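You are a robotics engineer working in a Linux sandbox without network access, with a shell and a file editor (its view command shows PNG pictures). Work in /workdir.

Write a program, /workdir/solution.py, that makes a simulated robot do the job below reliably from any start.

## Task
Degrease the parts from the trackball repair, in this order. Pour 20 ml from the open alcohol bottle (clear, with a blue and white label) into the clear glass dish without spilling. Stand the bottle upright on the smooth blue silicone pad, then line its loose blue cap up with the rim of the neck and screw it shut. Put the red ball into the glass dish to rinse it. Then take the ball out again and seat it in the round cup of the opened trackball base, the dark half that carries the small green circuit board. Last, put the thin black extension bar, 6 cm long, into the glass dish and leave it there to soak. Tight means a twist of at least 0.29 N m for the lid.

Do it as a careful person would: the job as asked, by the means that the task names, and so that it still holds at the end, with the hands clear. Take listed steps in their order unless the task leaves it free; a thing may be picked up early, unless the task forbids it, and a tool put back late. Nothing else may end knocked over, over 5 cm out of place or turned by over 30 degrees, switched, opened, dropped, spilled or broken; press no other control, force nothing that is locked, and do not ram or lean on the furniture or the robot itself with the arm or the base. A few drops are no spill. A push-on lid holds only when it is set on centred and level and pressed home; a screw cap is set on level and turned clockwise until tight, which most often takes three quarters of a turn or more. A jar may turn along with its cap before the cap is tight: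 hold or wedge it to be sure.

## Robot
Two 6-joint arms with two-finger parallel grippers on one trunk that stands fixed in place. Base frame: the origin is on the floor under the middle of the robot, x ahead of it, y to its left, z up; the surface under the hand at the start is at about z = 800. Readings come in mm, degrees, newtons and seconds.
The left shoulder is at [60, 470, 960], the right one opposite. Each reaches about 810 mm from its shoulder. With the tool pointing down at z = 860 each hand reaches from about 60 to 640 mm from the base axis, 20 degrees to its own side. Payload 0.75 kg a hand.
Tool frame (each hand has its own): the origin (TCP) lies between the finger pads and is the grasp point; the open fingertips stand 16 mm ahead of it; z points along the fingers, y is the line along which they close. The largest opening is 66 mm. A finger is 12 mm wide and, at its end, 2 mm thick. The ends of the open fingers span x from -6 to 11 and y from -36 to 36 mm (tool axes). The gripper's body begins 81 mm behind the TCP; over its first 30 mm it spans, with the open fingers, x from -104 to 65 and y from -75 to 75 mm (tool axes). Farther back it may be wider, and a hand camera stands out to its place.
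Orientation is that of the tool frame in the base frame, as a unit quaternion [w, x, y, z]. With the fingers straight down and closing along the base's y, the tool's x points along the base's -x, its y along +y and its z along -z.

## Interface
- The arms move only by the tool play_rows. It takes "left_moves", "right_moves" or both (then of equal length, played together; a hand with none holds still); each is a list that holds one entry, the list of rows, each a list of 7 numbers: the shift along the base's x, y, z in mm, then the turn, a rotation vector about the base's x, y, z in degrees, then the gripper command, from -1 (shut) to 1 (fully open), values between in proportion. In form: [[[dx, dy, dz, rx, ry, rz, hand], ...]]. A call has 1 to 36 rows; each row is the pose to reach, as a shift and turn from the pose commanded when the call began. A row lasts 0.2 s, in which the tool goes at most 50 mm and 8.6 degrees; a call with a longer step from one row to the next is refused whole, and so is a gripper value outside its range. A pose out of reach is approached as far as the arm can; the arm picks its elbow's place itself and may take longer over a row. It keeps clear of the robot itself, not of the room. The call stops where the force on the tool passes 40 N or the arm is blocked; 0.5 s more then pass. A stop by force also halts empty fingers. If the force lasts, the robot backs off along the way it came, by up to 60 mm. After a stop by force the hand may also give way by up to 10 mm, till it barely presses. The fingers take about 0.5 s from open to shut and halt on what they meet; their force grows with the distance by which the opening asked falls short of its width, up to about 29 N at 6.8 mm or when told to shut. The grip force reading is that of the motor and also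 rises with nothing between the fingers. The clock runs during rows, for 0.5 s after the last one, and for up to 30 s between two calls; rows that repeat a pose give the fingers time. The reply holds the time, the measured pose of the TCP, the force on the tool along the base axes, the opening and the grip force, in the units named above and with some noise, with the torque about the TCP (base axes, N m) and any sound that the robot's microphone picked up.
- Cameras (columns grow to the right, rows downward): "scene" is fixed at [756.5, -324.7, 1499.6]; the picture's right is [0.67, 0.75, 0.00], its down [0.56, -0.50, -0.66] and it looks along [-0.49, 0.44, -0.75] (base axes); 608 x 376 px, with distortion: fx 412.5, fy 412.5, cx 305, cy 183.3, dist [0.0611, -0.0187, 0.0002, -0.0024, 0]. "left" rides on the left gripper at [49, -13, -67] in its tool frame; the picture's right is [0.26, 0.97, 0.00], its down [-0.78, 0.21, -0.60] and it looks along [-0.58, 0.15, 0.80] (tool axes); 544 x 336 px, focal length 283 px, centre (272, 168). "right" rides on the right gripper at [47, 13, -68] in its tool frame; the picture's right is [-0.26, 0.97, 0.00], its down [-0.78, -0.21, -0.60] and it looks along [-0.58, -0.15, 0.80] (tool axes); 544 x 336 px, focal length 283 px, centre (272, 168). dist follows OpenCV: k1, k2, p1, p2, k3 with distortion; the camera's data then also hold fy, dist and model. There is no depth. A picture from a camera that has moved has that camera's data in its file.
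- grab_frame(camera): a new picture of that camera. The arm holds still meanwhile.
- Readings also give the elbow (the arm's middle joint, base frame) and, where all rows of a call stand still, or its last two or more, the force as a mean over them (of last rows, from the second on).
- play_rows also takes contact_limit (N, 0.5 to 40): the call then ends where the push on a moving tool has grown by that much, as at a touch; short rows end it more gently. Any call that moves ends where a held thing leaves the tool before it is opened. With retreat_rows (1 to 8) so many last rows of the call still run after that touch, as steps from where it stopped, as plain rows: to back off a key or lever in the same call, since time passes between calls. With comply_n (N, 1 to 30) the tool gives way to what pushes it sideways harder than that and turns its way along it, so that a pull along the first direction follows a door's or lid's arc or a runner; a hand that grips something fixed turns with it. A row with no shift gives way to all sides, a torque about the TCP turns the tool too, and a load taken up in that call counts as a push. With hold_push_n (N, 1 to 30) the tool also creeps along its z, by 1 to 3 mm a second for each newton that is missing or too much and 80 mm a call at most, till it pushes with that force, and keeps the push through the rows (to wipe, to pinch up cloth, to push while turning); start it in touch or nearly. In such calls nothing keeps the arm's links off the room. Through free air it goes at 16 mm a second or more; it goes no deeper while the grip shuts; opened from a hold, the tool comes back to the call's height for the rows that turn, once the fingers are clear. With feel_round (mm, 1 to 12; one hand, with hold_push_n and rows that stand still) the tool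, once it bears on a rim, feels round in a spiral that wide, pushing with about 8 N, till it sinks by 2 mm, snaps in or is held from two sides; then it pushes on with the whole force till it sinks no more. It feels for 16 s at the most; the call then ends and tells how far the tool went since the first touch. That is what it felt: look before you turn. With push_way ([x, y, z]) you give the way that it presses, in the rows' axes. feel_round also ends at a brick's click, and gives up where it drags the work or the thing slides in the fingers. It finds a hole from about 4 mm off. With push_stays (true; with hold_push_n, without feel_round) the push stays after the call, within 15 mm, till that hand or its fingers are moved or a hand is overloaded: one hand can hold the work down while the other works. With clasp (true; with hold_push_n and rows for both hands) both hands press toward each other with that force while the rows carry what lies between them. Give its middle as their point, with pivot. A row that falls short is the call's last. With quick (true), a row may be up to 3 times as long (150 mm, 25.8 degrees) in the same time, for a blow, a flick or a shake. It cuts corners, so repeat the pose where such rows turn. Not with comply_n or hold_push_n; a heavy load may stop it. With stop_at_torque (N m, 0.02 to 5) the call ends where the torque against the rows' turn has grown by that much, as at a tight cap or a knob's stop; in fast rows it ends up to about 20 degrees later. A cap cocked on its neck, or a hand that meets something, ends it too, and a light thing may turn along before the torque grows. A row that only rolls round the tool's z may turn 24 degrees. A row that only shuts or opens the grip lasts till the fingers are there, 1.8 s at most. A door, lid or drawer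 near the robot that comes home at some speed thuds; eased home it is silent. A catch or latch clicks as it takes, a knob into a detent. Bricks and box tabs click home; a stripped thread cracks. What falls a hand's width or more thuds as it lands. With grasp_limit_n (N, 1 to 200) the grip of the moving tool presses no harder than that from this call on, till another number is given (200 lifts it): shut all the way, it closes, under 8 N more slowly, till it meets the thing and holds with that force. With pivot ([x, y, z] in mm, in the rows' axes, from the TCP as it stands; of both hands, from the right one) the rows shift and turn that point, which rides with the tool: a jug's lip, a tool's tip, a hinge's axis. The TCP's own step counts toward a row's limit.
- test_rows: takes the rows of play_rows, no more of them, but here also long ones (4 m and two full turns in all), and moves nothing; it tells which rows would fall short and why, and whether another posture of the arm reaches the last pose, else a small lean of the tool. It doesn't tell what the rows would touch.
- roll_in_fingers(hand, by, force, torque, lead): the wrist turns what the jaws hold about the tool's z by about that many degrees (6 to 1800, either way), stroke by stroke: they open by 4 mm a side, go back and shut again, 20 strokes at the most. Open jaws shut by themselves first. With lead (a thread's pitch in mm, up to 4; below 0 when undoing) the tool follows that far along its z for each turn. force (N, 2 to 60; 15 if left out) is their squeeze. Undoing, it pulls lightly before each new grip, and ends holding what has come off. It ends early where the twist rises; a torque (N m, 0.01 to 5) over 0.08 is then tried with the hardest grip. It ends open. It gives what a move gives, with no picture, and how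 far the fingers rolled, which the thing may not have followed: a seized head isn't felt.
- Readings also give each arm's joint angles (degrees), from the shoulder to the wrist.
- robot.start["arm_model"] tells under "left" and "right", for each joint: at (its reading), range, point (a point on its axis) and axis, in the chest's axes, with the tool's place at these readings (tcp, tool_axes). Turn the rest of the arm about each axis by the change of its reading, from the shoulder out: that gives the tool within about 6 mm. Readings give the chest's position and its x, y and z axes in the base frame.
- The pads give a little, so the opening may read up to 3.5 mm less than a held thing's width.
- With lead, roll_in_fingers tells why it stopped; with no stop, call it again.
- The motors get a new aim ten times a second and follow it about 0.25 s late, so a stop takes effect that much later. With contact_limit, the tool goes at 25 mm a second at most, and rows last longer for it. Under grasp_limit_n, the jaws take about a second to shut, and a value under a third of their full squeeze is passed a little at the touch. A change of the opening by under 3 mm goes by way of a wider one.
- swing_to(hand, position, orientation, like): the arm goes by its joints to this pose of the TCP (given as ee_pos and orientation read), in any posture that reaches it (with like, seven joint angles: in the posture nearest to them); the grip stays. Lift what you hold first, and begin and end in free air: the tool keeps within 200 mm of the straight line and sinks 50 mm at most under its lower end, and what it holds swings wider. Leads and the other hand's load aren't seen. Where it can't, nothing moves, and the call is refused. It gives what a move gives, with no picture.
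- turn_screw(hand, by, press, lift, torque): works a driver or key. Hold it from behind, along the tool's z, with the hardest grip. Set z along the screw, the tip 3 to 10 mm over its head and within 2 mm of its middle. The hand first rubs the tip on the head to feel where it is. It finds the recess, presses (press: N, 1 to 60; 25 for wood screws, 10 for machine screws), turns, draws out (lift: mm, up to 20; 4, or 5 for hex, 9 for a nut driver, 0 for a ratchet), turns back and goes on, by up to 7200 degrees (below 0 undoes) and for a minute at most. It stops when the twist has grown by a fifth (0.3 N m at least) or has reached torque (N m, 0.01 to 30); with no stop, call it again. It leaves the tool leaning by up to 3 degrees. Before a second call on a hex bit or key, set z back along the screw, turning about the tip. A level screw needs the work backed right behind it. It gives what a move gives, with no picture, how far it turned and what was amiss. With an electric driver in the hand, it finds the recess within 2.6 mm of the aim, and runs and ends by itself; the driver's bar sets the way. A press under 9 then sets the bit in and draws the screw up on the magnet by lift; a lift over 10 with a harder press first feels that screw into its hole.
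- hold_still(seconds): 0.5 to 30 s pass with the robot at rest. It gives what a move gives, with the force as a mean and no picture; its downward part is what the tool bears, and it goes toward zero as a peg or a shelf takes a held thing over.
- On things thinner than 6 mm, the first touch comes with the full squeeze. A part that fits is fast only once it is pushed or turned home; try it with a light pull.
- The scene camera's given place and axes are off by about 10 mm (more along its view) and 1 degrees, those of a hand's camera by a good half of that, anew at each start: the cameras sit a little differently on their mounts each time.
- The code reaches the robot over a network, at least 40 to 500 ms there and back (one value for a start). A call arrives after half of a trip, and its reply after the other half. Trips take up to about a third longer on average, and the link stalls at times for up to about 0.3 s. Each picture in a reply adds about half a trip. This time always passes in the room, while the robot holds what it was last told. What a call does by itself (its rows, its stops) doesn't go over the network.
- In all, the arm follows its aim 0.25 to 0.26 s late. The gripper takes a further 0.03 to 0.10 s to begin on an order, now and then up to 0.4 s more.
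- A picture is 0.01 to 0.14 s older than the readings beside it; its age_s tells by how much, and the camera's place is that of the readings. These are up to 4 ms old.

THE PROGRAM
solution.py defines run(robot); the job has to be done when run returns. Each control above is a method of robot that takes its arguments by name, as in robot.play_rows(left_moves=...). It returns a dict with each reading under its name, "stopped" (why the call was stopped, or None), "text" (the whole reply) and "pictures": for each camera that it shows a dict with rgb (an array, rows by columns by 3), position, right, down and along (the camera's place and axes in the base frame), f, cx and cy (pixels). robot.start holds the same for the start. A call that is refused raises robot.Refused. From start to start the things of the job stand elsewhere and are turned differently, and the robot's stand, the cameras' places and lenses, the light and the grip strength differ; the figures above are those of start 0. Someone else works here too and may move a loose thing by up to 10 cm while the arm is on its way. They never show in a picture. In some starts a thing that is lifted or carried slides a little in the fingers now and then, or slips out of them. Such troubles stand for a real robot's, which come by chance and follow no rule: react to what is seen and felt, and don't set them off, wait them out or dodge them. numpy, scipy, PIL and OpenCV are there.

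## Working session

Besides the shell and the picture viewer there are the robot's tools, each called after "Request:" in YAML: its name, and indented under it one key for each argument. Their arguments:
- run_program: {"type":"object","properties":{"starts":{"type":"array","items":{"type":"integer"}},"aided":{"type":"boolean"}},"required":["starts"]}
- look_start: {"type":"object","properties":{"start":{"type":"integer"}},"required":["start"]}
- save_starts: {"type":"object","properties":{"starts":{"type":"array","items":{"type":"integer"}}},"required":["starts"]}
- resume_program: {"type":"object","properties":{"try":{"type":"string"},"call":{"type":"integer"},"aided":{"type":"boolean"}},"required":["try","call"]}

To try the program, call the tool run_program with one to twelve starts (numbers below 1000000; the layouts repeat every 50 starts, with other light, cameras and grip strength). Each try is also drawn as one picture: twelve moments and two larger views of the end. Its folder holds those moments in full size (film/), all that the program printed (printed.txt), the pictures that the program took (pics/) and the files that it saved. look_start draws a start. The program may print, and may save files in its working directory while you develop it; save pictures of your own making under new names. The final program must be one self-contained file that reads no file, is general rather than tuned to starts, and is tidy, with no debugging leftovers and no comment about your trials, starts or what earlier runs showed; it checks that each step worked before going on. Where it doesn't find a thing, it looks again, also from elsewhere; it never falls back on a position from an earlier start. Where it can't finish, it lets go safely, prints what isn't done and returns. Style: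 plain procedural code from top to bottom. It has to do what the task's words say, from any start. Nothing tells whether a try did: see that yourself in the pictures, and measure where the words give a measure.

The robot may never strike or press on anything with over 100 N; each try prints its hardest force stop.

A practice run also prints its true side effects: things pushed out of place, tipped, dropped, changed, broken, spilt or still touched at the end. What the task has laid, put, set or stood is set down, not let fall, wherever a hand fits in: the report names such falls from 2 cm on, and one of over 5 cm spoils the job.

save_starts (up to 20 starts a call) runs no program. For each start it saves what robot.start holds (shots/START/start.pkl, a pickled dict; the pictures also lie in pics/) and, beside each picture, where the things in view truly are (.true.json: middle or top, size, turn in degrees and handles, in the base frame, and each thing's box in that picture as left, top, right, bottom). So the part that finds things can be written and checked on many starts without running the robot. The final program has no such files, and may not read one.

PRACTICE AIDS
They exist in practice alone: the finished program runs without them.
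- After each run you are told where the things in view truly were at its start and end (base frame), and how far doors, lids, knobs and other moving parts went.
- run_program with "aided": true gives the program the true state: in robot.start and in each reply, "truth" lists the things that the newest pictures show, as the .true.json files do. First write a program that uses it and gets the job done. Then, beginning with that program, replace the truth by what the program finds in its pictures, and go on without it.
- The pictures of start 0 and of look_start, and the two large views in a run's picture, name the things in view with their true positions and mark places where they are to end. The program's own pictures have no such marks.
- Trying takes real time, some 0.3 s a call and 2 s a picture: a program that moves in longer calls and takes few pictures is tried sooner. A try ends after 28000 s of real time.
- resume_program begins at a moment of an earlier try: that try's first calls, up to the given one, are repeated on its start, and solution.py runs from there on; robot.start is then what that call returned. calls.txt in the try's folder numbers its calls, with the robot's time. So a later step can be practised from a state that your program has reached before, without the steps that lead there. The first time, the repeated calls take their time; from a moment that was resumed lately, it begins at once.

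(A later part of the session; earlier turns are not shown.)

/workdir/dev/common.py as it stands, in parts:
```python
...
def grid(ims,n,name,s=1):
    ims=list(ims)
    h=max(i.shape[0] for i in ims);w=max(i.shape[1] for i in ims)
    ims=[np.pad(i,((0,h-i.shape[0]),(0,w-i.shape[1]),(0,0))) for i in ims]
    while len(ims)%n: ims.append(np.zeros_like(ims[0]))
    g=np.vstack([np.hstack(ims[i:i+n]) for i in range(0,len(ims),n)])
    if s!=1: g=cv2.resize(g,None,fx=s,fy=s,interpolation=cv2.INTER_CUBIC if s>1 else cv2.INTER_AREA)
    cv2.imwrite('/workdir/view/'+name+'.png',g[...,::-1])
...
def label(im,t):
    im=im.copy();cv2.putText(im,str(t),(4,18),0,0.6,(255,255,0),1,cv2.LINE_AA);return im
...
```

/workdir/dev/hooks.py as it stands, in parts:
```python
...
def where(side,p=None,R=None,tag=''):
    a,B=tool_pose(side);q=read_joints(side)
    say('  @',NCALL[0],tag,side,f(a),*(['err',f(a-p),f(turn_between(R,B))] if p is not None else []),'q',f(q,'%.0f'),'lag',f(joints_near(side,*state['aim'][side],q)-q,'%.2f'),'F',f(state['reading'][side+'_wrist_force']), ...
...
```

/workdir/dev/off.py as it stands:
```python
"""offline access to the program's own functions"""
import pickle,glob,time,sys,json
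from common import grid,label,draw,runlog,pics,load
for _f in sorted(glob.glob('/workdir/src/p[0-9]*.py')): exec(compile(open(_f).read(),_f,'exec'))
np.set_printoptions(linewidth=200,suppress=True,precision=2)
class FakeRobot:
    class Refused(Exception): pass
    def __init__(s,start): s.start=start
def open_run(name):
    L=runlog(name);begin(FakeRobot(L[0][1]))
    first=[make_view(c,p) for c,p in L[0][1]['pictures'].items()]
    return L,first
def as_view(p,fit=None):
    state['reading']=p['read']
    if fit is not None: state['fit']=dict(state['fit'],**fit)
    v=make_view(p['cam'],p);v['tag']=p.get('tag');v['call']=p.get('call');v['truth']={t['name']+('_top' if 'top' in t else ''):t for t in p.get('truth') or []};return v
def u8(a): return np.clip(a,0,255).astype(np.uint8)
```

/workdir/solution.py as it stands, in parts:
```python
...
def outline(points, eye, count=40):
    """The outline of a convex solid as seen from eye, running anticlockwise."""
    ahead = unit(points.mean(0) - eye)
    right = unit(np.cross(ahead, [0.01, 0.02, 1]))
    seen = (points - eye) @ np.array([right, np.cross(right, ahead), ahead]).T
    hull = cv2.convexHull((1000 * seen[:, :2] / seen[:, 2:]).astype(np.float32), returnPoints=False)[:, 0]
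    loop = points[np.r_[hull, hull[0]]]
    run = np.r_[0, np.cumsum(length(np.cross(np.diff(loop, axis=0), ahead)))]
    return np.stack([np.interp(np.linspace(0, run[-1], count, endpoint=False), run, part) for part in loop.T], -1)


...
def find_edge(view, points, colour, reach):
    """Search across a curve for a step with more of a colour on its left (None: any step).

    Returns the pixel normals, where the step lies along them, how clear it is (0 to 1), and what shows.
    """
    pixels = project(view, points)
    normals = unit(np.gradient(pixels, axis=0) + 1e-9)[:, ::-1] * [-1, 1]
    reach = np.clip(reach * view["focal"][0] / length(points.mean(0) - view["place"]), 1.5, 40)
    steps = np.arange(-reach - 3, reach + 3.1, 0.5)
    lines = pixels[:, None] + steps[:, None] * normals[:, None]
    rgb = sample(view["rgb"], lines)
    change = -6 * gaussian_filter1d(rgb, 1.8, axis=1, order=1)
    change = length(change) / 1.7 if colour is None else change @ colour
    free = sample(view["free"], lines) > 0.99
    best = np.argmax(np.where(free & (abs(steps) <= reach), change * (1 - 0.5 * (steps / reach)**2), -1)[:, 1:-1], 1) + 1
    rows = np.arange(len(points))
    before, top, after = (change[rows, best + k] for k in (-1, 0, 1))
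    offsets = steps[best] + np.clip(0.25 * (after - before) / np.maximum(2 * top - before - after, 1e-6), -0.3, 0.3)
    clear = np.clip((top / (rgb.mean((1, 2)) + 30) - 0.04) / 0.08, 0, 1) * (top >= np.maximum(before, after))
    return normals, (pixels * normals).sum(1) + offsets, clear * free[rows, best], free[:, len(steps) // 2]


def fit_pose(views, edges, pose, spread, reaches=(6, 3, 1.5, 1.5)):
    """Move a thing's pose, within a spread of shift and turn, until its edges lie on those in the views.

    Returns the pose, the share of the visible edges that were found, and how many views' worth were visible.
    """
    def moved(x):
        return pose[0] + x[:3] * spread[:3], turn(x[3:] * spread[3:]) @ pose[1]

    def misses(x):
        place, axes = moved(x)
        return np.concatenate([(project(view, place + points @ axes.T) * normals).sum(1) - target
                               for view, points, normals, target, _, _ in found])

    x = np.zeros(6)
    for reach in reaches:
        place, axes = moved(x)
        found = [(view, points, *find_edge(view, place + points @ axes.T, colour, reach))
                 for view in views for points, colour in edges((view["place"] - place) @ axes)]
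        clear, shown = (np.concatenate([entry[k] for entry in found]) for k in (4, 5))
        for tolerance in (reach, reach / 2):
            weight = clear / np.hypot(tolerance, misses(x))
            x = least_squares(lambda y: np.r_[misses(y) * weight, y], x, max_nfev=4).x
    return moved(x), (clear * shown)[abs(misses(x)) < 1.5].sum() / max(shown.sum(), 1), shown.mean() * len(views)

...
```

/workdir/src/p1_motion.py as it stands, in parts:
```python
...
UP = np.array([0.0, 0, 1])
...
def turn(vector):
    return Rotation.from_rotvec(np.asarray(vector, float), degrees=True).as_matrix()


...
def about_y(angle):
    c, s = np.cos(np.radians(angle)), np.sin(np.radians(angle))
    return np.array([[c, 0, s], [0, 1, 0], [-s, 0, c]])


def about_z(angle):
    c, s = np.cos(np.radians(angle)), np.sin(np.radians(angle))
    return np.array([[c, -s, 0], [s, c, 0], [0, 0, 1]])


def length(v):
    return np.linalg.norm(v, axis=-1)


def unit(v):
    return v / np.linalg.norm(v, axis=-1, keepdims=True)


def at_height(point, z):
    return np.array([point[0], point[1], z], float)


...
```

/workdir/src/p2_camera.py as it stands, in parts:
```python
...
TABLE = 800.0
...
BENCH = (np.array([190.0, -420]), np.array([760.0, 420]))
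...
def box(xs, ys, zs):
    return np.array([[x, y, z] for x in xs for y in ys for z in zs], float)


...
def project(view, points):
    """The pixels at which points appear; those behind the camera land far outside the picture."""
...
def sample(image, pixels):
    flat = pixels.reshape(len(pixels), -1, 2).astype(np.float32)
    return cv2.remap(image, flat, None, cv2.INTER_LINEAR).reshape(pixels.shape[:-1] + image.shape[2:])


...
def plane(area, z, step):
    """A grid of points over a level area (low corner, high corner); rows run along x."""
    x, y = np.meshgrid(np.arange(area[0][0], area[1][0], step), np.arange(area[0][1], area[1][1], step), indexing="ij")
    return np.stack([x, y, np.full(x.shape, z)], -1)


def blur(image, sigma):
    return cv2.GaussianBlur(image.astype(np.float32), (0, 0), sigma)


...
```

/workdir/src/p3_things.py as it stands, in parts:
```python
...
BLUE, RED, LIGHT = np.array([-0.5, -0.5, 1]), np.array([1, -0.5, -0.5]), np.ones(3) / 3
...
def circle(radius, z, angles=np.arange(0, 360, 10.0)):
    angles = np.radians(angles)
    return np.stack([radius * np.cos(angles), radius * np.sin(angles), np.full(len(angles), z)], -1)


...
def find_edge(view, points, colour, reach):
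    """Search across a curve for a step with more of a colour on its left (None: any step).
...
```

View /workdir/view/a.png

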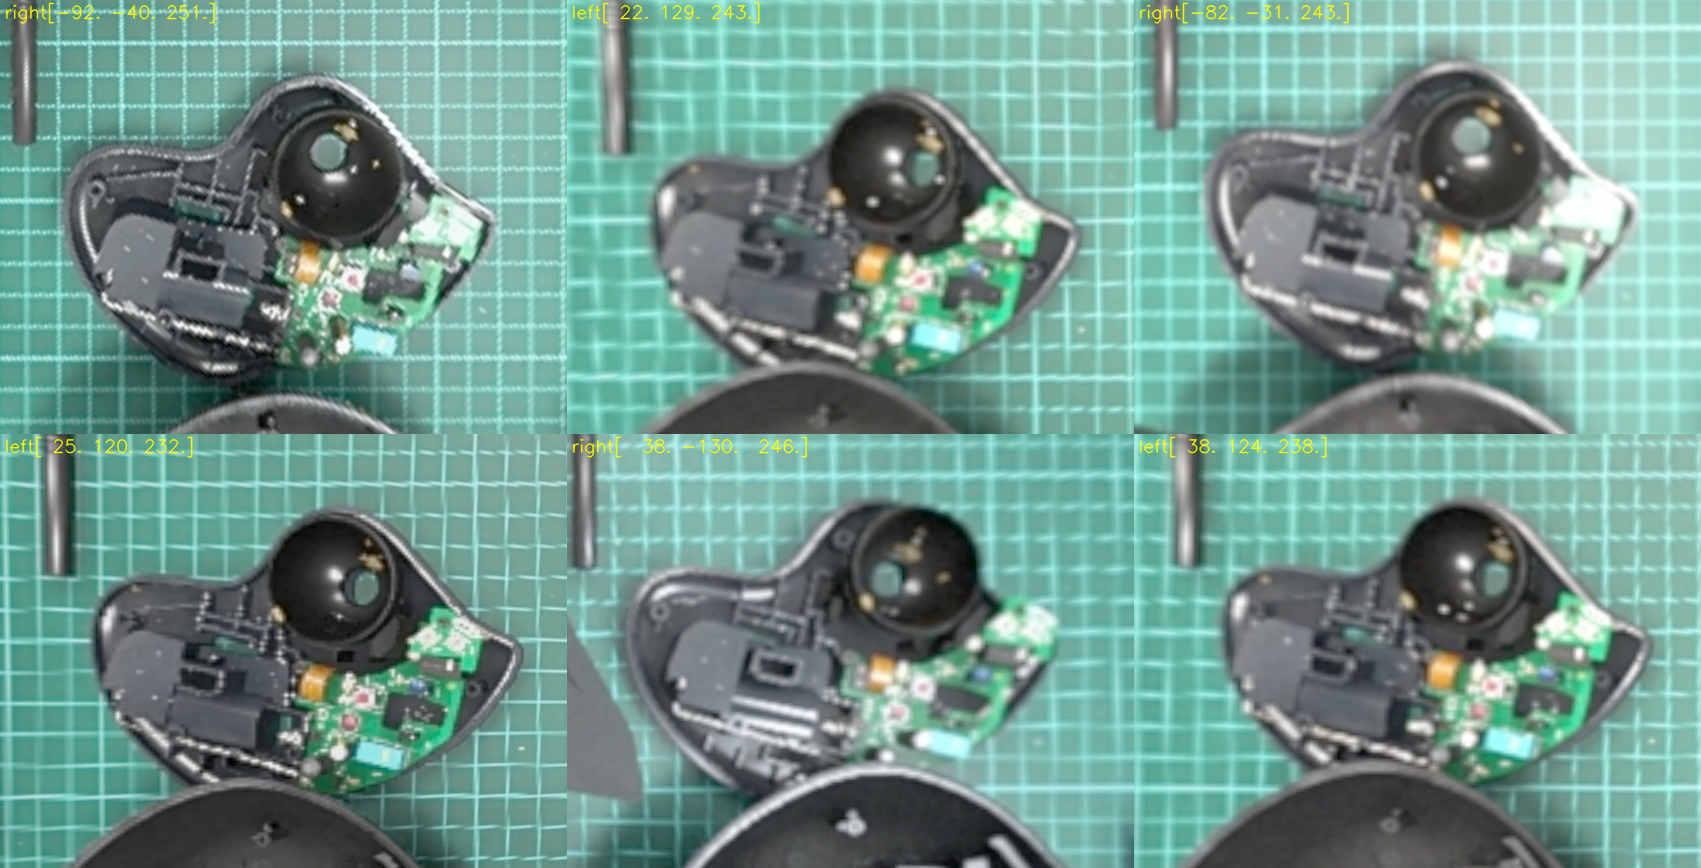

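```bash
cd /workdir && cat > dev/data.py <<'E'
from off import *
NAMES={'bottle':('alcohol bottle',54),'dish':('glass dish',11),'cap':('lid',8),'ball':('red trackball ball',17),'pad':('blue silicone pad_top',3),'bar':('black extension bar',4),'base':("trackball's ball cup_top",4)}
def foot(tr,n):
    t=tr[NAMES[n][0]];return np.array(t.get('centre') or t['top'],float)-[0,0,NAMES[n][1]]
def run_views(name,keep=lambda p:True):
    L,first=open_run(name);P=[e[1] for e in L if e[0]=='pic'];fit=P[-1]['fit']
    tr={t['name']+('_top' if 'top' in t else ''):t for t in L[0][1].get('truth') or []}
    V=[]
    for e in L[1:]:
        for t in (e[1] if e[0]=='pic' else e[2]).get('truth') or []: tr[t['name']+('_top' if 'top' in t else '')]=t
        if e[0]=='pic' and keep(e[1]): v=as_view(e[1],fit);v['truth']=dict(tr);v['read']=e[1]['read'];V.append(v)
    return V
R14=['014_start%d'%s for s in range(2,8)]
E
cd dev; cat > t.py <<'E'
from data import *
from sh import bill
# geometry: multi-view fits with free shape parameters
def shape_fit(V,edges,pose,par,reaches=(6,3,2,1.5,1.2)):
    x=np.r_[np.zeros(2),par]
    for reach in reaches:
        P=lambda x:pose+np.r_[x[:2],0]
        found=[(v,k,*find_edge(v,P(x)+pts,c,reach)) for v in V for k,(pts,c) in enumerate(edges(v['place']-P(x),x[2:]))]
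        def miss(x):
            E={id(v):edges(v['place']-P(x),x[2:]) for v in V}
            return np.concatenate([(project(v,P(x)+E[id(v)][k][0])*n).sum(1)-t for v,k,n,t,_,_ in found])
        cl=np.concatenate([e[4] for e in found])
        for tol in (reach,reach/2):
            w=cl/np.hypot(tol,miss(x));x=least_squares(lambda y:np.r_[miss(y)*w,(y[2:]-par)*(30 if reach>2 else .5)],x,max_nfev=4,diff_step=1e-3).x
    m=miss(x);ks=np.concatenate([[e[1]]*len(e[4]) for e in found]);sh=np.concatenate([e[5] for e in found])
    return x,[round((cl*sh*(abs(m)<1))[ks==k].sum()/sh[ks==k].sum(),2) for k in range(ks.max()+1)]
def dish(eye,p): return [(circle(p[0],p[2]),LIGHT),(circle(p[1],p[2])[::-1],LIGHT)]
def ball(eye,p):
    d=eye-[0,0,p[1]];n=unit(d);a=unit(np.cross(UP,n));k=p[0]/length(d)
    return [(circle(p[0]*np.sqrt(1-k*k),p[0]*k)@np.array([a,np.cross(n,a),n])+[0,0,p[1]],RED)]
def cap(eye,p):
    fr=np.degrees(np.arctan2(eye[1],eye[0]));a=np.arange(-80,81,10.)
    return [(circle(p[0],p[1],fr+180+a),BLUE),(circle(p[2],0,fr+a),BLUE)]
def bot(eye,p):
    front = np.degrees(np.arctan2(eye[1], eye[0]))
    flank = np.degrees(np.arccos(min(22 / length(eye[:2]), 0.9)))
    arc = front + np.linspace(-0.85, 0.85, 14) * flank
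    left, right = circle(p[0], 0, [front - flank, front + flank])
    rise = np.linspace(15, 65, 24)[:, None] * UP;a=np.arange(-85,86,10.)
    return [(circle(p[1],p[2],front+a), BLUE),(circle(p[1],p[3],front+180+a), BLUE), (circle(p[0], p[4], arc), BLUE), (circle(p[0], p[5], arc[::-1]), BLUE),
            (left + rise, None), (right + rise, None),(circle(p[0], p[6], arc), LIGHT),(circle(p[7],p[8]),None)]
for r in R14[1:]:
    V=run_views(r);print(r)
    for n,e,par in (('dish',dish,[43,40.5,22]),('ball',ball,[17,17]),('cap',cap,[14,16,14]),('bottle',bot,[22,14,91,93,55,65,14,11,108])):
        c=foot(V[0]['truth'],n);W=[v for v in V if v['camera']!='scene' and sample(v['free'],project(v,c+circle(25,20+40*(n=='bottle')))).mean()>.8]
        x,s=shape_fit(W,e,c,np.array(par,float));print('  ',n,len(W),x,np.array(s))
E
python3 t.py
```

```text
014_start3
   dish 11 [ 4.11  0.13 42.97 39.97 21.38] [0.7  0.67]
   ball 9 [ 4.21  0.07 15.89 17.65] [0.42]
   cap 10 [ 4.07 -0.   13.94 16.03 13.74] [0.81 0.68]
   bottle 7 [  4.26   0.27  22.5   14.07  91.32  92.87  56.27  66.1   13.21  11.   108.32] [0.57 0.51 0.2  0.12 0.83 0.61 0.32 0.4 ]
014_start4
   dish 9 [-0.37  1.13 43.36 39.62 21.26] [0.74 0.7 ]
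   ball 10 [-0.14  1.46 15.84 17.73] [0.34]
   cap 11 [-0.75  2.   14.   15.97 13.67] [0.75 0.57]
   bottle 9 [ -0.49   0.79  22.53  13.94  90.77  92.48  56.67  65.64  12.12  11.13 107.99] [0.56 0.55 0.4  0.38 0.61 0.66 0.19 0.61]
014_start5
   dish 9 [ 8.6  -0.53 43.19 39.69 20.88] [0.76 0.67]
   ball 9 [ 6.99 -0.81 15.56 16.45] [0.07]
   cap 10 [ 5.87 -0.14 14.08 15.5  13.04] [0.09 0.1 ]
   bottle 10 [  1.82  -0.94  21.63  14.6   90.88  92.6   54.06  64.8   14.78  10.88 107.81] [0.05 0.07 0.04 0.04 0.18 0.1  0.09 0.19]
014_start6
   dish 7 [ 6.02  0.97 43.09 39.96 20.8 ] [0.69 0.73]
   ball 7 [ 6.    1.56 15.78 16.85] [0.43]
   cap 13 [ 4.91  1.56 13.83 15.81 13.77] [0.76 0.67]
   bottle 10 [  5.26   0.97  22.39  14.01  91.06  92.27  56.42  65.68  13.02  11.11 108.05] [0.72 0.58 0.49 0.34 0.74 0.63 0.23 0.59]
014_start7
   dish 9 [-3.16  0.9  43.22 39.64 21.54] [0.7  0.61]
   ball 7 [-2.13  0.98 15.75 16.79] [0.22]
   cap 11 [-3.96  1.01 13.95 15.86 13.68] [0.81 0.63]
   bottle 10 [ -3.69   0.57  22.43  13.92  90.89  92.71  56.79  65.62  13.31  11.24 108.09] [0.89 0.66 0.39 0.35 0.61 0.63 0.12 0.61]
```

```bash
cd /workdir/dev; cat > t.py <<'E'
from data import *
G={3:[3.6,0],4:[-1,2],6:[4,1.5],7:[-4.6,1]}
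V=[]
for s in G:
    for v in run_views('014_start%d'%s,lambda p:p['cam']!='scene'):
        v['c']=foot(v['truth'],'base')+np.r_[G[s],0]
        if sample(v['free'],project(v,v['c']+circle(50,0))).mean()>.95 and unit(v['place']-v['c'])[2]>.7: V.append(v)
print(len(V));ims=[]
for z in (805,809,813,818,821,824):
    A=np.mean([np.sqrt(sample(v['rgb'],project(v,plane((v['c'][:2]+[-75,-115],v['c'][:2]+[85,60]),z,0.33)))/255) for v in V],0)
    im=u8(A*300)
    for x in range(-70,85,10):
        for y in range(-110,60,10): cv2.drawMarker(im,(int((y+115)/.33+.5),int((x+75)/.33+.5)),(255,0,0) if x and y else (255,255,0),0,5)
    cv2.circle(im,(348,227),59,(255,255,0))
    ims.append(label(im,z))
grid(ims,3,'a')
E
python3 t.py
```

```text
11
```

View /workdir/view/a.png

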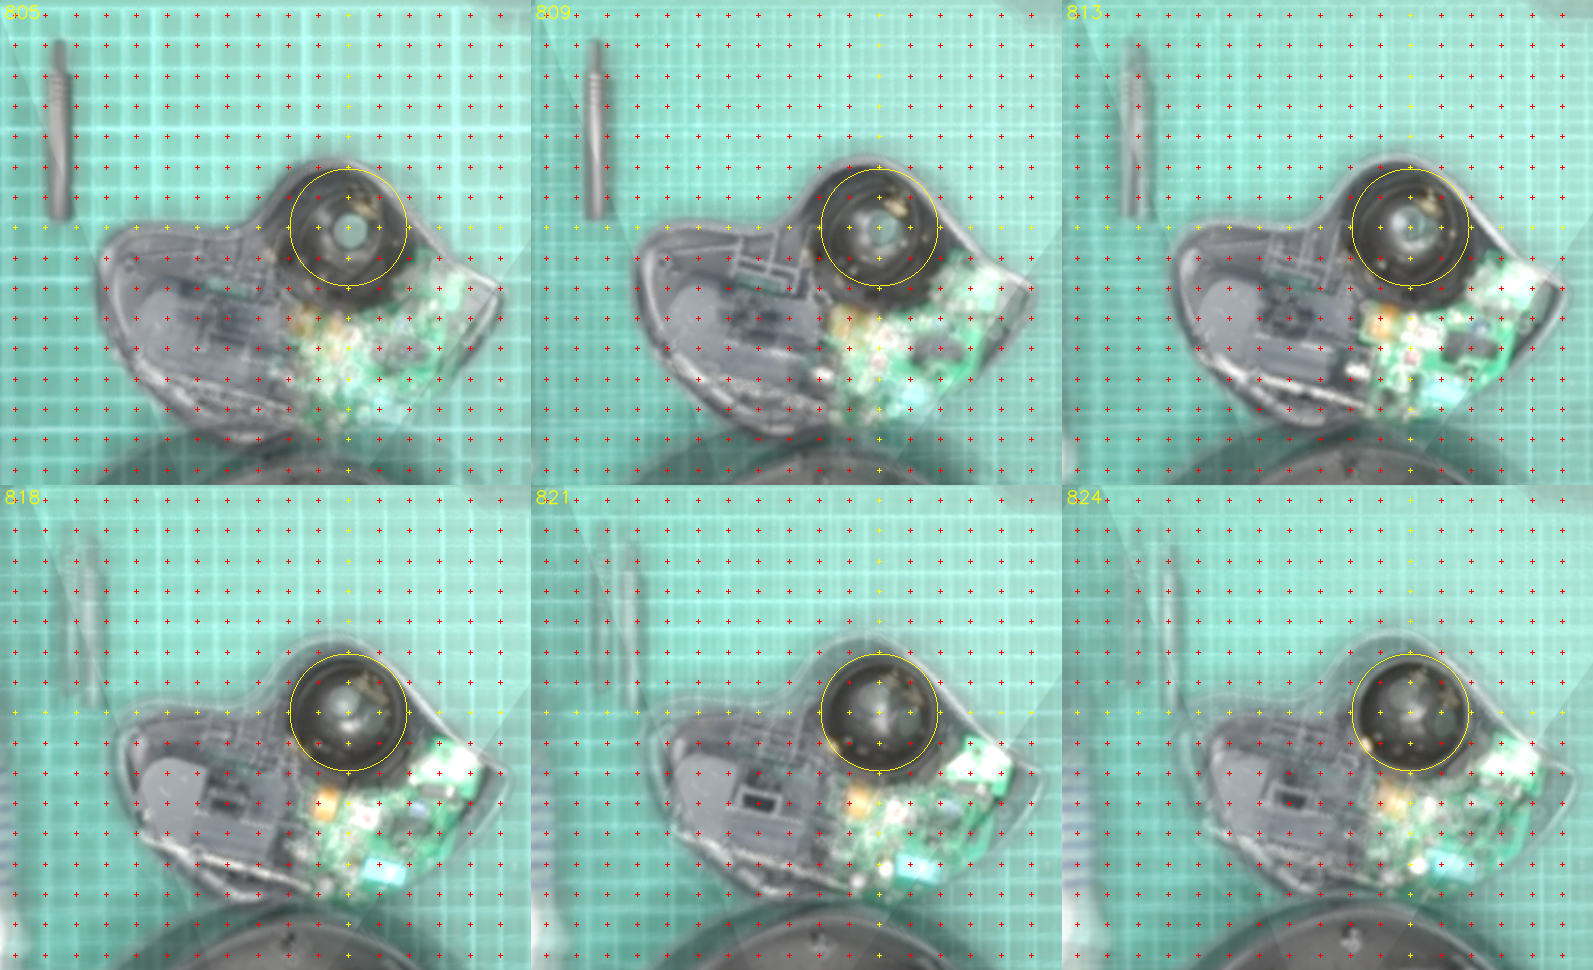

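```bash
cd /workdir/dev; cat > t.py <<'E'
from data import *
G={3:[3.6,0],4:[-1,2],6:[4,1.5],7:[-4.6,1]}
V=[]
for s in G:
    for v in run_views('014_start%d'%s,lambda p:p['cam']!='scene'):
        v['c']=foot(v['truth'],'base')+np.r_[G[s],0];v['g']=np.r_[G[s],0]
        if sample(v['free'],project(v,v['c']+circle(50,0))).mean()>.95 and unit(v['place']-v['c'])[2]>.7: V.append(v)
A=np.mean([np.log(10+sample(v['rgb'],project(v,plane((v['c'][:2]+[-75,-115],v['c'][:2]+[85,60]),808,0.5)))) for v in V],0)
g=A[...,1]-A[...,0];print(np.percentile(g,[5,25,50,75,95]))
cs,_=cv2.findContours(np.uint8(blur(g,1)<0.3),0,1)
for c in cs:
    if len(c)>100: print((cv2.approxPolyDP(c,1.6,True)[:,0,::-1]*.5+[-75,-115]).tolist())
for s in G:
  for v in run_views('014_start%d'%s,lambda p:p['tag'] in('end','lid','red trackball ball')):
    g=np.r_[G[s],0];o=[]
    for n,d in (('cap',[0,0,16]),('pad',[0,0,3]),('ball',[0,0,17]),('bar',[0,0,4]),('bar',[0,25,0]),('cap',[35,0,0])):
        o.append(np.median(sample(v['rgb'],project(v,foot(v['truth'],n)+g+d+circle(2,0))),0).astype(int).tolist())
    print(s,v['camera'],o)
E
python3 t.py
```

```text
[0.02 0.18 0.54 0.65 0.75]
[[18.0, 50.5], [10.5, 36.0], [-8.5, 21.5], [-18.5, 11.0], [-23.5, 0.5], [-24.0, -6.5], [-22.0, -13.0], [-17.5, -20.5], [-5.0, -30.5], [-1.5, -35.5], [0.0, -44.0], [-2.0, -55.0], [-2.0, -68.0], [0.0, -73.5], [4.0, -78.0], [9.5, -81.0], [23.0, -82.0], [31.5, -80.0], [37.0, -76.5], [41.5, -76.0], [50.0, -69.5], [67.0, -50.0], [75.0, -31.5], [77.0, -33.5], [84.5, -49.0], [84.5, 15.5], [82.5, 14.0], [78.0, 5.5], [76.5, -1.0], [75.0, -2.5], [73.5, -2.0], [72.0, -5.0], [73.0, -7.0], [72.0, -9.0], [69.0, -9.5], [60.5, -14.5], [56.0, -12.5], [53.5, -13.5], [52.5, -16.0], [50.5, -15.5], [48.0, -11.5], [43.5, -10.5], [41.5, -8.0], [41.5,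 -6.5], [45.0, -4.0], [51.5, -6.5], [52.5, -3.5], [49.0, -1.0], [48.0, 1.5], [41.0, 1.5], [40.0, 2.5], [40.5, 9.0], [43.5, 12.5], [42.5, 25.0], [41.0, 26.0], [38.5, 25.0], [35.5, 16.0], [36.0, 10.5], [32.5, 7.5], [31.0, 4.0], [28.5, 4.0], [26.0, 7.0], [27.5, 11.5], [25.0, 11.5], [23.5, 14.5], [24.5, 18.5], [27.0, 20.0], [28.5, 23.5], [28.5, 31.5], [27.0, 32.0], [24.0, 30.0], [23.5, 22.5], [22.0, 21.0], [18.0, 24.0], [14.0, 24.5], [13.0, 26.0], [13.0, 29.5], [14.5, 32.0], [15.5, 31.5], [15.0, 29.5], [17.0, 28.5], [17.5, 31.5], [21.0, 32.5], [20.0, 35.5], [17.5, 37.0], [19.0, 40.5], [26.0, 39.0], [30.5, 35.0], [42.0, 37.0], [45.0, 36.5], [43.0, 40.5], [30.0, 50.0], [23.5, 51.5]]
[[-60.5, -94.5], [-49.0, -97.5], [-7.0, -97.5], [-3.5, -96.5], [-2.5, -93.5], [-4.0, -91.5], [-7.5, -90.5], [-49.0, -91.0], [-59.0, -93.0]]
3 right [[0, 0, 0], [0, 0, 0], [180, 101, 91], [65, 65, 65], [0, 0, 0], [0, 0, 0]]
3 left [[90, 176, 254], [122, 197, 250], [186, 75, 58], [69, 74, 71], [69, 178, 154], [77, 74, 66]]
3 scene [[122, 144, 174], [75, 119, 155], [137, 60, 47], [65, 71, 66], [66, 110, 96], [90, 85, 79]]
4 right [[127, 212, 254], [0, 0, 0], [214, 116, 96], [91, 85, 83], [0, 0, 0], [0, 0, 0]]
4 left [[79, 153, 229], [110, 177, 230], [157, 59, 47], [86, 85, 85], [29, 124, 106], [68, 66, 59]]
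4 scene [[159, 197, 245], [106, 171, 226], [186, 88, 76], [69, 77, 74], [105, 164, 152], [127, 129, 125]]
6 right [[101, 185, 253], [0, 0, 0], [181, 89, 76], [0, 0, 0], [0, 0, 0], [0, 0, 0]]
6 left [[78, 155, 229], [111, 181, 231], [151, 63, 47], [74, 84, 82], [54, 154, 134], [60, 59, 53]]
6 scene [[78, 151, 228], [31, 33, 32], [144, 53, 42], [38, 43, 41], [87, 159, 146], [66, 65, 60]]
7 right [[88, 168, 254], [0, 0, 0], [171, 100, 94], [69, 70, 71], [116, 191, 185], [74, 76, 73]]
7 left [[140, 191, 252], [123, 187, 237], [189, 71, 58], [87, 89, 87], [58, 147, 127], [84, 81, 74]]
7 scene [[135, 170, 217], [93, 151, 199], [160, 70, 58], [84, 93, 88], [83, 144, 128], [98, 96, 91]]
```

```bash
cd /workdir && cat > src/p3_things.py <<'E'


# ---------------------------------------------------------------- the things

# Colours are weights for the logarithms of red, green and blue.
BLUE, RED = np.array([-0.5, -0.5, 1]), np.array([1, -0.5, -0.5])
NOT_GREEN, LIGHT = np.array([1.0, -1, 0]), np.ones(3) / 3
BOTTLE_HEIGHT, BOTTLE_RADIUS, NECK_RADIUS = 108.0, 22.2, 11.1
BAND = (56.3, 65.7)
DISH_HEIGHT, DISH_RADIUS = 21.3, 41.5
CAP_HEIGHT, CAP_RADIUS = 16.0, 14.0
BALL_RADIUS, BAR_RADIUS = 17.0, 3.7
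CUP_FLOOR = 4.0


def circle(radius, z, angles=np.arange(0, 360, 10.0)):
    angles = np.radians(angles)
    return np.stack([radius * np.cos(angles), radius * np.sin(angles), np.full(len(angles), z)], -1)


def spaced(corners, count, spans=None):
    """Evenly spaced points along a chain of corners."""
    run = np.r_[0, np.cumsum(length(np.diff(corners, axis=0)) if spans is None else spans)]
    stops = (np.arange(count) + 0.5) / count * run[-1]
    return np.stack([np.interp(stops, run, part) for part in np.transpose(corners)], -1)


def outline(points, eye, count=48):
    """The outline of a convex solid as seen from eye, running anticlockwise."""
    ahead = unit(points.mean(0) - eye)
    right = unit(np.cross(ahead, [0.01, 0.02, 1]))
    seen = (points - eye) @ np.array([right, np.cross(right, ahead), ahead]).T
    hull = cv2.convexHull((1000 * seen[:, :2] / seen[:, 2:]).astype(np.float32), returnPoints=False)[:, 0]
    loop = points[np.r_[hull, hull[0]]]
    return spaced(loop, count, length(np.cross(np.diff(loop, axis=0), ahead)))


def flanks(curve, inset, outset):
    """Points inside and outside a level curve that runs anticlockwise."""
    inward = np.cross(UP, unit(np.gradient(curve, axis=0)))
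    return curve + inset * inward, curve - outset * inward


# Each thing's origin is under its middle; that of the trackball base is under its cup.
BALL = np.vstack([circle(BALL_RADIUS * np.sin(a), BALL_RADIUS * (1 - np.cos(a))) for a in np.linspace(0, np.pi, 19)])
CAP = np.vstack([circle(CAP_RADIUS, 0), circle(CAP_RADIUS, CAP_HEIGHT)])
COLLAR = np.vstack([circle(14, 91), circle(14, 92.6)])
PAD = box((-60, 60), (-75, 75), (0, 3))
BAR = np.vstack([circle(r, k * z) for r, z in ((BAR_RADIUS, 24), (2.8, 30)) for k in (-1, 1)]) @ about_y(90) + BAR_RADIUS * UP
BASE = spaced(np.c_[[38, 30, 21, 18, 10.5, -8.5, -18.5, -23.5, -24, -22, -17.5, -5, -1.5, 0, -2, -2, 0, 5, 10, 23, 33, 46, 60],
                    [44, 49, 51.5, 50, 36, 21.5, 11, 0.5, -6.5, -13, -20.5, -30.5, -35.5, -44, -55, -68, -74, -79, -82,
                     -83, -80, -70, -54], np.full(23, 5)], 60)
# Pairs of points with more of a colour at the first than at the second, and the turns to try.
PATTERNS = {
    "bottle": ([(BLUE, circle(22, 61), circle(22, 46)), (BLUE, circle(22, 61), circle(22, 73)),
                (BLUE, circle(13, 92), circle(19, 92))], [0]),
    "dish": ([(LIGHT, circle(DISH_RADIUS, DISH_HEIGHT), circle(r, DISH_HEIGHT)) for r in (36.5, 46.5)], [0]),
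    "pad": ([(BLUE, *flanks(outline(PAD, 1000 * UP), 6, 6))], range(0, 180, 6)),
    "cap": ([(BLUE, circle(9, 14), circle(24, 10))], [0]),
    "ball": ([(RED, circle(11, 20), circle(28, 20))], [0]),
    "base": ([(NOT_GREEN, *flanks(BASE, 4, 4))], range(0, 360, 5)),
    "bar": ([(NOT_GREEN, *flanks(outline(BAR, 1000 * UP), 3, 5))], range(0, 180, 6))}


def edges_of(name, eye):
    """The curves that a thing shows to an eye, each with the colour on its left (None: any edge)."""
    if name == "bottle":
        front = np.degrees(np.arctan2(eye[1], eye[0]))
        flank = np.degrees(np.arccos(min(BOTTLE_RADIUS / length(eye[:2]), 0.9)))
        arc = front + np.linspace(-0.85, 0.85, 14) * flank
        rise = np.linspace(8, 66, 24)[:, None] * UP
        return [(outline(COLLAR, eye, 30), BLUE), (circle(NECK_RADIUS, BOTTLE_HEIGHT)[::2], None),
                (circle(BOTTLE_RADIUS, BAND[0], arc), BLUE), (circle(BOTTLE_RADIUS, BAND[1], arc[::-1]), BLUE),
                *((foot + rise, None) for foot in circle(BOTTLE_RADIUS, 0, [front - flank, front + flank]))]
    if name == "dish":
        return [(circle(DISH_RADIUS + 1.6 * k, DISH_HEIGHT), k * LIGHT) for k in (-1, 1)]
    if name == "base":
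        return [(BASE, NOT_GREEN)]
    solid, colour = {"pad": (PAD, BLUE), "cap": (CAP, BLUE), "ball": (BALL, RED), "bar": (BAR, NOT_GREEN)}[name]
    return [(outline(solid, eye, 64), colour)]


def search(view, name, step=2):
    """The three poses on the bench at which a view best matches a thing's pattern, with their scores."""
    pattern, yaws = PATTERNS[name]
    rim = 110 // step
    layers = {}
    for colour, *ends in pattern:
        for z in {round(points[:, 2].mean()) for points in ends} - set(layers):
            pixels = project(view, plane((BENCH[0] - rim * step, BENCH[1] + rim * step), TABLE + z + 1, step))
            grain = 0.4 * step * view["focal"][0] / (view["place"][2] - TABLE + 60)
            tint = sample(np.float32(np.log(blur(view["rgb"], grain) + 10) @ colour), pixels)
            layers[z] = np.where(sample(view["free"], pixels) > 0.99, tint, np.nan)

    def cells(points, yaw):
        layer = layers[round(points[:, 2].mean())]
        return [layer[i:i - 2 * rim, j:j - 2 * rim] for i, j, _ in np.int32(np.round(points @ about_z(-yaw) / step)) + rim]

    scores = np.array([np.mean([cv2.patchNaNs(np.tanh((inner - outer) / 0.2), 0) for _, inside, outside in pattern
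                                for inner, outer in zip(cells(inside, yaw), cells(outside, yaw))], 0) for yaw in yaws])
    best = []
    for _ in range(3):
        k, i, j = np.unravel_index(scores.argmax(), scores.shape)
        best.append((scores[k, i, j], (at_height(BENCH[0] + [i * step, j * step], TABLE + 1), about_z(yaws[k]))))
        scores[:, max(i - 12, 0):i + 13, max(j - 12, 0):j + 13] = -1
    return best


def find_edge(view, points, colour, reach):
    """Search across a curve for a step with more of a colour on its left (None: any step).

    Returns the pixel normals, where the step lies along them, how clear it is (0 to 1), and what shows.
    """
    pixels = project(view, points)
    normals = unit(np.gradient(pixels, axis=0) + 1e-9)[:, ::-1] * [-1, 1]
    reach = np.clip(reach * view["focal"][0] / length(points.mean(0) - view["place"]), 1.5, 40)
    steps = np.arange(-reach - 3, reach + 3.1, 0.5)
    lines = pixels[:, None] + steps[:, None] * normals[:, None]
    rgb = sample(view["rgb"], lines)
    change = 3.5 * length(gaussian_filter1d(rgb, 1.8, axis=1, order=1))
    if colour is not None:
        change *= np.clip(-100 * gaussian_filter1d(np.log(rgb + 10), 3, axis=1, order=1) @ colour, 0, 1)
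    free = sample(view["free"], lines) > 0.99
    best = np.argmax(np.where(free & (abs(steps) <= reach), change * (1 - 0.5 * (steps / reach)**2), -1)[:, 1:-1], 1) + 1
    rows = np.arange(len(points))
    before, top, after = (change[rows, best + k] for k in (-1, 0, 1))
    offsets = steps[best] + np.clip(0.25 * (after - before) / np.maximum(2 * top - before - after, 1e-6), -0.3, 0.3)
    clear = np.clip((top / (rgb.mean((1, 2)) + 30) - 0.04) / 0.08, 0, 1) * (top >= np.maximum(before, after))
    return normals, (pixels * normals).sum(1) + offsets, clear * free[rows, best], free[:, len(steps) // 2]


def fit_pose(views, name, pose, spread, reaches=(6, 3, 1.5, 1.5)):
    """Move a thing's pose, within a spread of shift and turn, until its edges lie on those in the views.

    Returns the pose, the share of the visible edges that were found, and how many views' worth were visible.
    """
    def moved(x):
        return pose[0] + x[:3] * spread[:3], turn(x[3:] * spread[3:]) @ pose[1]

    def misses(x):
        place, axes = moved(x)
        return np.concatenate([(project(view, place + points @ axes.T) * normals).sum(1) - target
                               for view, points, normals, target, _, _ in found])

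    x = np.zeros(6)
    for reach in reaches:
        place, axes = moved(x)
        found = [(view, points, *find_edge(view, place + points @ axes.T, colour, reach))
                 for view in views for points, colour in edges_of(name, (view["place"] - place) @ axes)]
        clear, shown = (np.concatenate([entry[k] for entry in found]) for k in (4, 5))
        for tolerance in (reach, reach / 2):
            weight = clear / np.hypot(tolerance, misses(x))
            x = least_squares(lambda y: np.r_[misses(y) * weight, y], x, max_nfev=4).x
    return moved(x), (clear * shown)[abs(misses(x)) < 1.5].sum() / max(shown.sum(), 1), shown.mean() * len(views)
E
cd dev; cat > det.py <<'E'
from data import *
import multiprocessing as mp
cv2.setNumThreads(1)
def job(r):
    out=[]
    for k,v in enumerate(run_views(r)):
        for n in names:
            c=foot(v['truth'],n);t=time.time();C=search(v,n);t=time.time()-t
            vis=np.mean(np.concatenate([sample(v['free'],project(v,c+p)) for p,_ in edges_of(n,v['place']-c)]))
            for rank,(s,pose) in enumerate(C):
                if s>0.15:
                    p,sup,sh=fit_pose([v],n,pose,np.array([8,8,1,.01,.01,8]));out.append((r,k,v['camera'],n,rank,s,sup,sh,p[0]-c,vis,t,unit(v['place']-c)[2],pose[0]))
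                elif rank==0: out.append((r,k,v['camera'],n,0,s,0,0,pose[0]-c,vis,t,unit(v['place']-c)[2],pose[0]))
    return out
names=sys.argv[1:] or list(PATTERNS)
O=sum(mp.Pool(2).map(job,R14[:4]),[]);pickle.dump(O,open('/tmp/O.pkl','wb'))
for n in names:
    A=[o for o in O if o[3]==n];good=[o for o in A if length(o[8])<16 and o[9]>.9 and o[11]>.5];bad=[o for o in A if length(o[8])>=16]
    print(n,'t %.2f'%np.mean([o[10] for o in A]),'seen',sum(o[4]==0 and o[9]>.9 and o[11]>.5 for o in A),'found',len(good),'top',sum(o[4]==0 for o in good),'score',np.percentile([o[5] for o in good],[0,10,50]),'sup',np.percentile([o[6] for o in good],[0,10,50]))
    for o in sorted(bad,key=lambda o:-o[5]*o[6])[:3]: print('     bad',o[0][-2:],o[1],o[2],'%.2f %.2f %.2f'%o[5:8],o[12],'vis %.1f'%o[9])
E
OMP_NUM_THREADS=1 timeout 550 python3 det.py
```

```text
bottle t 0.06 seen 39 found 39 top 37 score [0.24 0.36 0.44] sup [0.47 0.55 0.65]
     bad t3 19 right 0.37 0.39 0.81 [656. 168. 801.] vis 0.0
     bad t5 6 left 0.44 0.31 0.98 [ 470. -140.  801.] vis 1.0
     bad t5 1 left 0.27 0.48 1.00 [582. 142. 801.] vis 0.3
dish t 0.02 seen 29 found 29 top 29 score [0.75 0.8  0.98] sup [0.54 0.63 0.8 ]
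     bad t5 18 scene 0.43 0.42 1.00 [618.  14. 801.] vis 1.0
     bad t5 24 left 0.35 0.46 1.00 [ 672. -278.  801.] vis 0.0
     bad t4 18 scene 0.36 0.40 1.00 [ 668. -278.  801.] vis 1.0
pad t 0.26 seen 21 found 21 top 21 score [0.79 0.84 0.98] sup [0.45 0.47 0.78]
     bad t3 21 right 0.39 0.94 0.52 [582. -16. 801.] vis 0.0
     bad t2 6 left 0.46 0.81 0.48 [560. -92. 801.] vis 0.9
     bad t4 21 right 0.39 0.88 0.52 [572. -64. 801.] vis 0.0
cap t 0.03 seen 56 found 52 top 47 score [0.72 0.82 0.98] sup [0.06 0.37 0.61]
     bad t5 27 scene 0.89 0.53 1.00 [ 542. -266.  801.] vis 1.0
     bad t5 18 scene 0.89 0.48 1.00 [ 542. -266.  801.] vis 1.0
     bad t5 7 left 0.84 0.49 1.00 [ 548. -272.  801.] vis 1.0
ball t 0.02 seen 36 found 32 top 32 score [0.98 0.99 1.  ] sup [0.12 0.25 0.44]
     bad t3 10 right 1.00 0.77 1.00 [ 514. -142.  801.] vis 1.0
     bad t5 6 left 0.98 0.69 1.00 [ 510. -198.  801.] vis 1.0
     bad t5 7 left 0.77 0.78 1.00 [ 518. -218.  801.] vis 1.0
base t 0.75 seen 28 found 28 top 28 score [0.78 0.83 0.93] sup [0.28 0.35 0.51]
     bad t3 25 left 0.85 0.52 1.00 [650.  62. 801.] vis 1.0
     bad t4 0 left 0.88 0.47 1.00 [646.  18. 801.] vis 1.0
     bad t4 25 left 0.81 0.50 1.00 [644.  12. 801.] vis 1.0
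bar t 0.26 seen 48 found 48 top 42 score [0.9  0.92 0.98] sup [0.34 0.48 0.59]
     bad t4 25 left 0.91 0.78 1.00 [ 758. -380.  801.] vis 1.0
     bad t4 25 left 0.93 0.75 1.00 [ 740. -354.  801.] vis 1.0
     bad t3 25 left 0.92 0.75 1.00 [ 748. -310.  801.] vis 1.0
```

```bash
cd /workdir && python3 - <<'E'
s=open('src/p3_things.py').read()
s=s.replace('BLUE, RED = np.array([-0.5, -0.5, 1]),','BLUE, RED = np.array([-0.25, -0.75, 1]),')
a=s.index('def search(');b=s.index('def find_edge')
s=s[:a]+'''def contrasts(view, pattern, yaws, area, step):
    """For each turn and each place in an area, how well a pattern matches and what share of it shows."""
    rim = 110 // step
    grain = 0.4 * step * view["focal"][0] / (view["place"][2] - TABLE + 60)
    shades = np.log(blur(view["rgb"], grain) + 10)
    matched, shown = 0, 0
    for colour, *ends in pattern:
        tint = np.float32(np.minimum(shades @ colour, -0.08) if colour is NOT_GREEN else np.maximum(shades @ colour, 0.08))
        tint[view["free"] < 1] = np.nan
        layers = []
        for points in ends:
            pixels = project(view, plane((area[0] - rim * step, area[1] + rim * step), TABLE + 1 + points[:, 2].mean(), step))
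            layers.append(sample(tint, np.clip(pixels, 0, np.array(tint.shape[::-1]) - 1)))
        totals = []
        for yaw in yaws:
            cells = [np.array([layer[i:i - 2 * rim, j:j - 2 * rim] for i, j, _ in np.int32(points @ about_z(-yaw) / step + rim + 0.5)])
                     for layer, points in zip(layers, ends)]
            steps = np.tanh((cells[0] - cells[1]) / 0.12)
            totals.append([np.nansum(steps, 0), np.isfinite(steps).sum(0)])
        matched, shown = np.swapaxes(totals, 0, 1) / len(ends[0]) / len(pattern) + [[[[0]]]] + np.array([matched, shown]).reshape((2,) + (np.shape(matched) or (1, 1, 1)))
    return np.array([matched, shown])


def search(views, name, area, step=2):
    """The three poses in an area at which the views best match a thing's pattern, with their scores."""
    pattern, yaws = PATTERNS[name]
    matched, shown = sum(contrasts(view, pairs, yaws, area, step) for view in views for pairs in pattern) / len(pattern)
    scores = matched / np.maximum(shown, np.sqrt(len(views)))
    best = []
    for _ in range(3):
        k, i, j = np.unravel_index(scores.argmax(), scores.shape)
        best.append((scores[k, i, j], (at_height(area[0] + [i * step, j * step], TABLE + 1), about_z(yaws[k]))))
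        scores[:, max(i - 12, 0):i + 13, max(j - 12, 0):j + 13] = -1
    return best


'''+s[b:]
a=s.index('def contrasts(');b=s.index('def search(')
s=s[:a]+'''def contrasts(view, pairs, yaws, area, step):
    """For each turn and each place in an area, how well pairs of points match and what share of them shows."""
    colour, *ends = pairs
    rim = 110 // step
    grain = 0.4 * step * view["focal"][0] / (view["place"][2] - TABLE + 60)
    tint = np.float32(np.log(blur(view["rgb"], grain) + 10) @ colour)
    tint = np.minimum(tint, -0.08) if colour is NOT_GREEN else np.maximum(tint, 0.08)
    layers, totals = [], []
    for points in ends:
        pixels = project(view, plane((area[0] - rim * step, area[1] + rim * step), TABLE + 1 + points[:, 2].mean(), step))
        layers.append(np.where(sample(view["free"], pixels) > 0.99, sample(tint, pixels), np.nan))
    for yaw in yaws:
        inner, outer = (np.array([layer[i:i - 2 * rim, j:j - 2 * rim]
                                  for i, j, _ in np.int32(points @ about_z(-yaw) / step + rim + 0.5)])
                        for layer, points in zip(layers, ends))
        steps = np.tanh((inner - outer) / 0.12)
        totals.append([np.nansum(steps, 0), np.isfinite(steps).sum(0)])
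    return np.float32(totals).swapaxes(0, 1) / len(ends[0])


'''+s[b:]
s=s.replace('''"base": ([(NOT_GREEN, *flanks(BASE, 4, 4))], range(0, 360, 5)),''','''"base": ([(NOT_GREEN, *flanks(BASE, 4, 4)), (LIGHT, circle(42, 11, np.arange(-10, 70, 5)), circle(14, 14)[:32:2])],
             range(0, 360, 6)),''')
open('src/p3_things.py','w').write(s)
E
cd dev; cat > det.py <<'E'
from data import *
import multiprocessing as mp
cv2.setNumThreads(1)
def job(r):
    out=[];V=run_views(r)
    for n in names:
        W=[v for v in V if v['tag']=='survey' and v['place'][2]>1100];t=time.time();C=search(W,n,BENCH)
        if r==R14[0] or C[0][0]-C[1][0]<.15 or length((C[0][1][0]-foot(V[0]['truth'],n))[:2])>12: print(r,n,len(W),'%.1f'%(time.time()-t),np.array([c[0] for c in C]),C[0][1][0]-foot(V[0]['truth'],n),C[1][1][0])
    for k,v in enumerate(V):
        for n in names:
            c=foot(v['truth'],n);t=time.time();C=search([v],n,(c[:2]-140,c[:2]+140));t=time.time()-t
            vis=np.mean(np.concatenate([sample(v['free'],project(v,c+p)) for p,_ in edges_of(n,v['place']-c)]))
            for rank,(s,pose) in enumerate(C):
                if s>0.15:
                    p,sup,sh=fit_pose([v],n,pose,np.array([8,8,6 if n=='ball' else 1.5,.01,.01,8]));out.append((r,k,v['camera'],n,rank,s,sup,sh,p[0]-c,vis,t,unit(v['place']-c)[2],pose[0]))
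                elif rank==0: out.append((r,k,v['camera'],n,0,s,0,0,pose[0]-c,vis,t,unit(v['place']-c)[2],pose[0]))
    return out
names=sys.argv[1:] or list(PATTERNS)
O=sum(mp.Pool(2).map(job,R14),[]);pickle.dump(O,open('/tmp/O.pkl','wb'))
for n in names:
    A=[o for o in O if o[3]==n];good=[o for o in A if length(o[8])<22 and o[9]>.9 and o[11]>.5];bad=[o for o in A if length(o[8])>=22]
    print(n,'t %.2f'%np.mean([o[10] for o in A]),'seen',sum(o[4]==0 and o[9]>.9 and o[11]>.5 for o in A),'found',len(good),'top',sum(o[4]==0 for o in good),'score',np.percentile([o[5] for o in good],[0,10,50]),'sup',np.percentile([o[6] for o in good],[0,10,50]))
    for o in sorted(bad,key=lambda o:-o[5]*o[6])[:3]: print('     bad',o[0][-2:],o[1],o[2],'%.2f %.2f %.2f'%o[5:8],o[12],'vis %.1f'%o[9])
E
OMP_NUM_THREADS=1 timeout 570 python3 det.py
```

```text
014_start2 bottle 5 0.6 [0.34 0.15 0.15] [1. 4. 1.] [616. 148. 801.]
014_start2 dish 5 0.3 [0.99 0.22 0.22] [4. 5. 1.] [654. -20. 801.]
014_start2 pad 5 3.1 [0.98 0.46 0.42] [-2.  4.  1.] [418. 130. 801.]
014_start2 cap 5 0.2 [0.94 0.79 0.7 ] [-2.  8.  1.] [ 602. -132.  801.]
014_start2 ball 5 0.2 [0.89 0.4  0.38] [ 4.  6. -6.] [ 600. -262.  801.]
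014_start2 base 5 9.0 [0.93 0.67 0.66] [-1.  7. -2.] [612. -56. 801.]
014_start2 bar 5 2.7 [0.97 0.72 0.68] [ 4.  8. -2.] [554. 156. 801.]
014_start4 cap 5 0.2 [0.78 0.71 0.42] [ 136. -108.    1.] [460.  16. 801.]
014_start6 cap 5 0.2 [0.95 0.95 0.59] [0. 0. 1.] [602. -88. 801.]
014_start6 bar 5 2.8 [0.85 0.75 0.73] [ 6.  2. -2.] [560. 204. 801.]
014_start3 bottle 5 0.6 [0.26 0.13 0.12] [4. 1. 1.] [620. 224. 801.]
014_start5 cap 5 0.2 [0.87 0.79 0.57] [4. 2. 1.] [604. -92. 801.]
014_start5 ball 5 0.2 [0.97 0.67 0.65] [12. -4. -6.] [ 498. -252.  801.]
014_start5 bar 5 3.1 [0.78 0.77 0.72] [  0. 280.  -2.] [564. -50. 801.]
014_start7 bottle 5 0.5 [0.32 0.19 0.16] [-3.  1.  1.] [616. 130. 801.]
014_start7 cap 5 0.1 [0.88 0.86 0.52] [-6.  2.  1.] [ 596. -138.  801.]
bottle t 0.02 seen 56 found 56 top 52 score [0.1  0.22 0.36] sup [0.   0.53 0.65]
     bad t4 18 scene 0.23 0.42 1.00 [338. -30. 801.] vis 1.0
     bad t6 18 scene 0.36 0.27 1.00 [439. -72. 801.] vis 0.3
     bad t4 27 scene 0.23 0.33 1.00 [338. -30. 801.] vis 1.0
dish t 0.02 seen 40 found 40 top 40 score [0.81 0.88 1.  ] sup [0.54 0.65 0.82]
     bad t3 12 right 0.34 0.28 1.00 [525.  15. 801.] vis 0.0
     bad t5 5 left 0.28 0.31 1.00 [279. -67. 801.] vis 0.4
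     bad t4 0 left 0.17 0.44 0.56 [508. -54. 801.] vis 0.0
pad t 0.07 seen 31 found 38 top 30 score [0.22 0.43 0.96] sup [0.12 0.35 0.7 ]
     bad t4 8 left 0.36 0.85 0.41 [398. 168. 801.] vis 0.7
     bad t7 8 left 0.40 0.73 0.52 [396.  86. 801.] vis 0.7
     bad t7 20 right 0.29 1.00 0.33 [396.  84. 801.] vis 0.4
cap t 0.01 seen 90 found 93 top 77 score [0.24 0.72 0.98] sup [0.02 0.38 0.62]
     bad t3 9 right 0.96 0.37 1.00 [598. -42. 801.] vis 0.0
     bad t6 9 right 0.89 0.38 1.00 [598. -90. 801.] vis 0.8
     bad t7 10 right 0.99 0.32 1.00 [ 598. -138.  801.] vis 1.0
ball t 0.01 seen 52 found 50 top 48 score [0.19 0.99 1.  ] sup [0.17 0.4  0.61]
     bad t2 22 right 1.00 0.83 1.00 [ 514. -234.  801.] vis 1.0
     bad t7 4 left 0.99 0.73 1.00 [ 494. -252.  801.] vis 1.0
     bad t6 15 right 0.69 0.85 0.75 [ 516. -186.  801.] vis 0.7
base t 0.24 seen 42 found 41 top 40 score [0.62 0.94 0.98] sup [0.28 0.33 0.47]
     bad t6 10 right 0.82 0.58 1.00 [669.  39. 801.] vis 1.0
     bad t6 10 right 0.78 0.56 1.00 [711. -25. 801.] vis 1.0
     bad t6 9 right 0.84 0.51 1.00 [659.  27. 801.] vis 1.0
bar t 0.08 seen 72 found 76 top 72 score [0.52 0.97 1.  ] sup [0.24 0.42 0.62]
     bad t5 1 left 0.72 0.73 1.00 [674.  44. 801.] vis 0.0
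     bad t4 8 left 0.81 0.57 1.00 [596.  74. 801.] vis 0.0
     bad t6 8 left 0.80 0.55 1.00 [606.  78. 801.] vis 0.0
```

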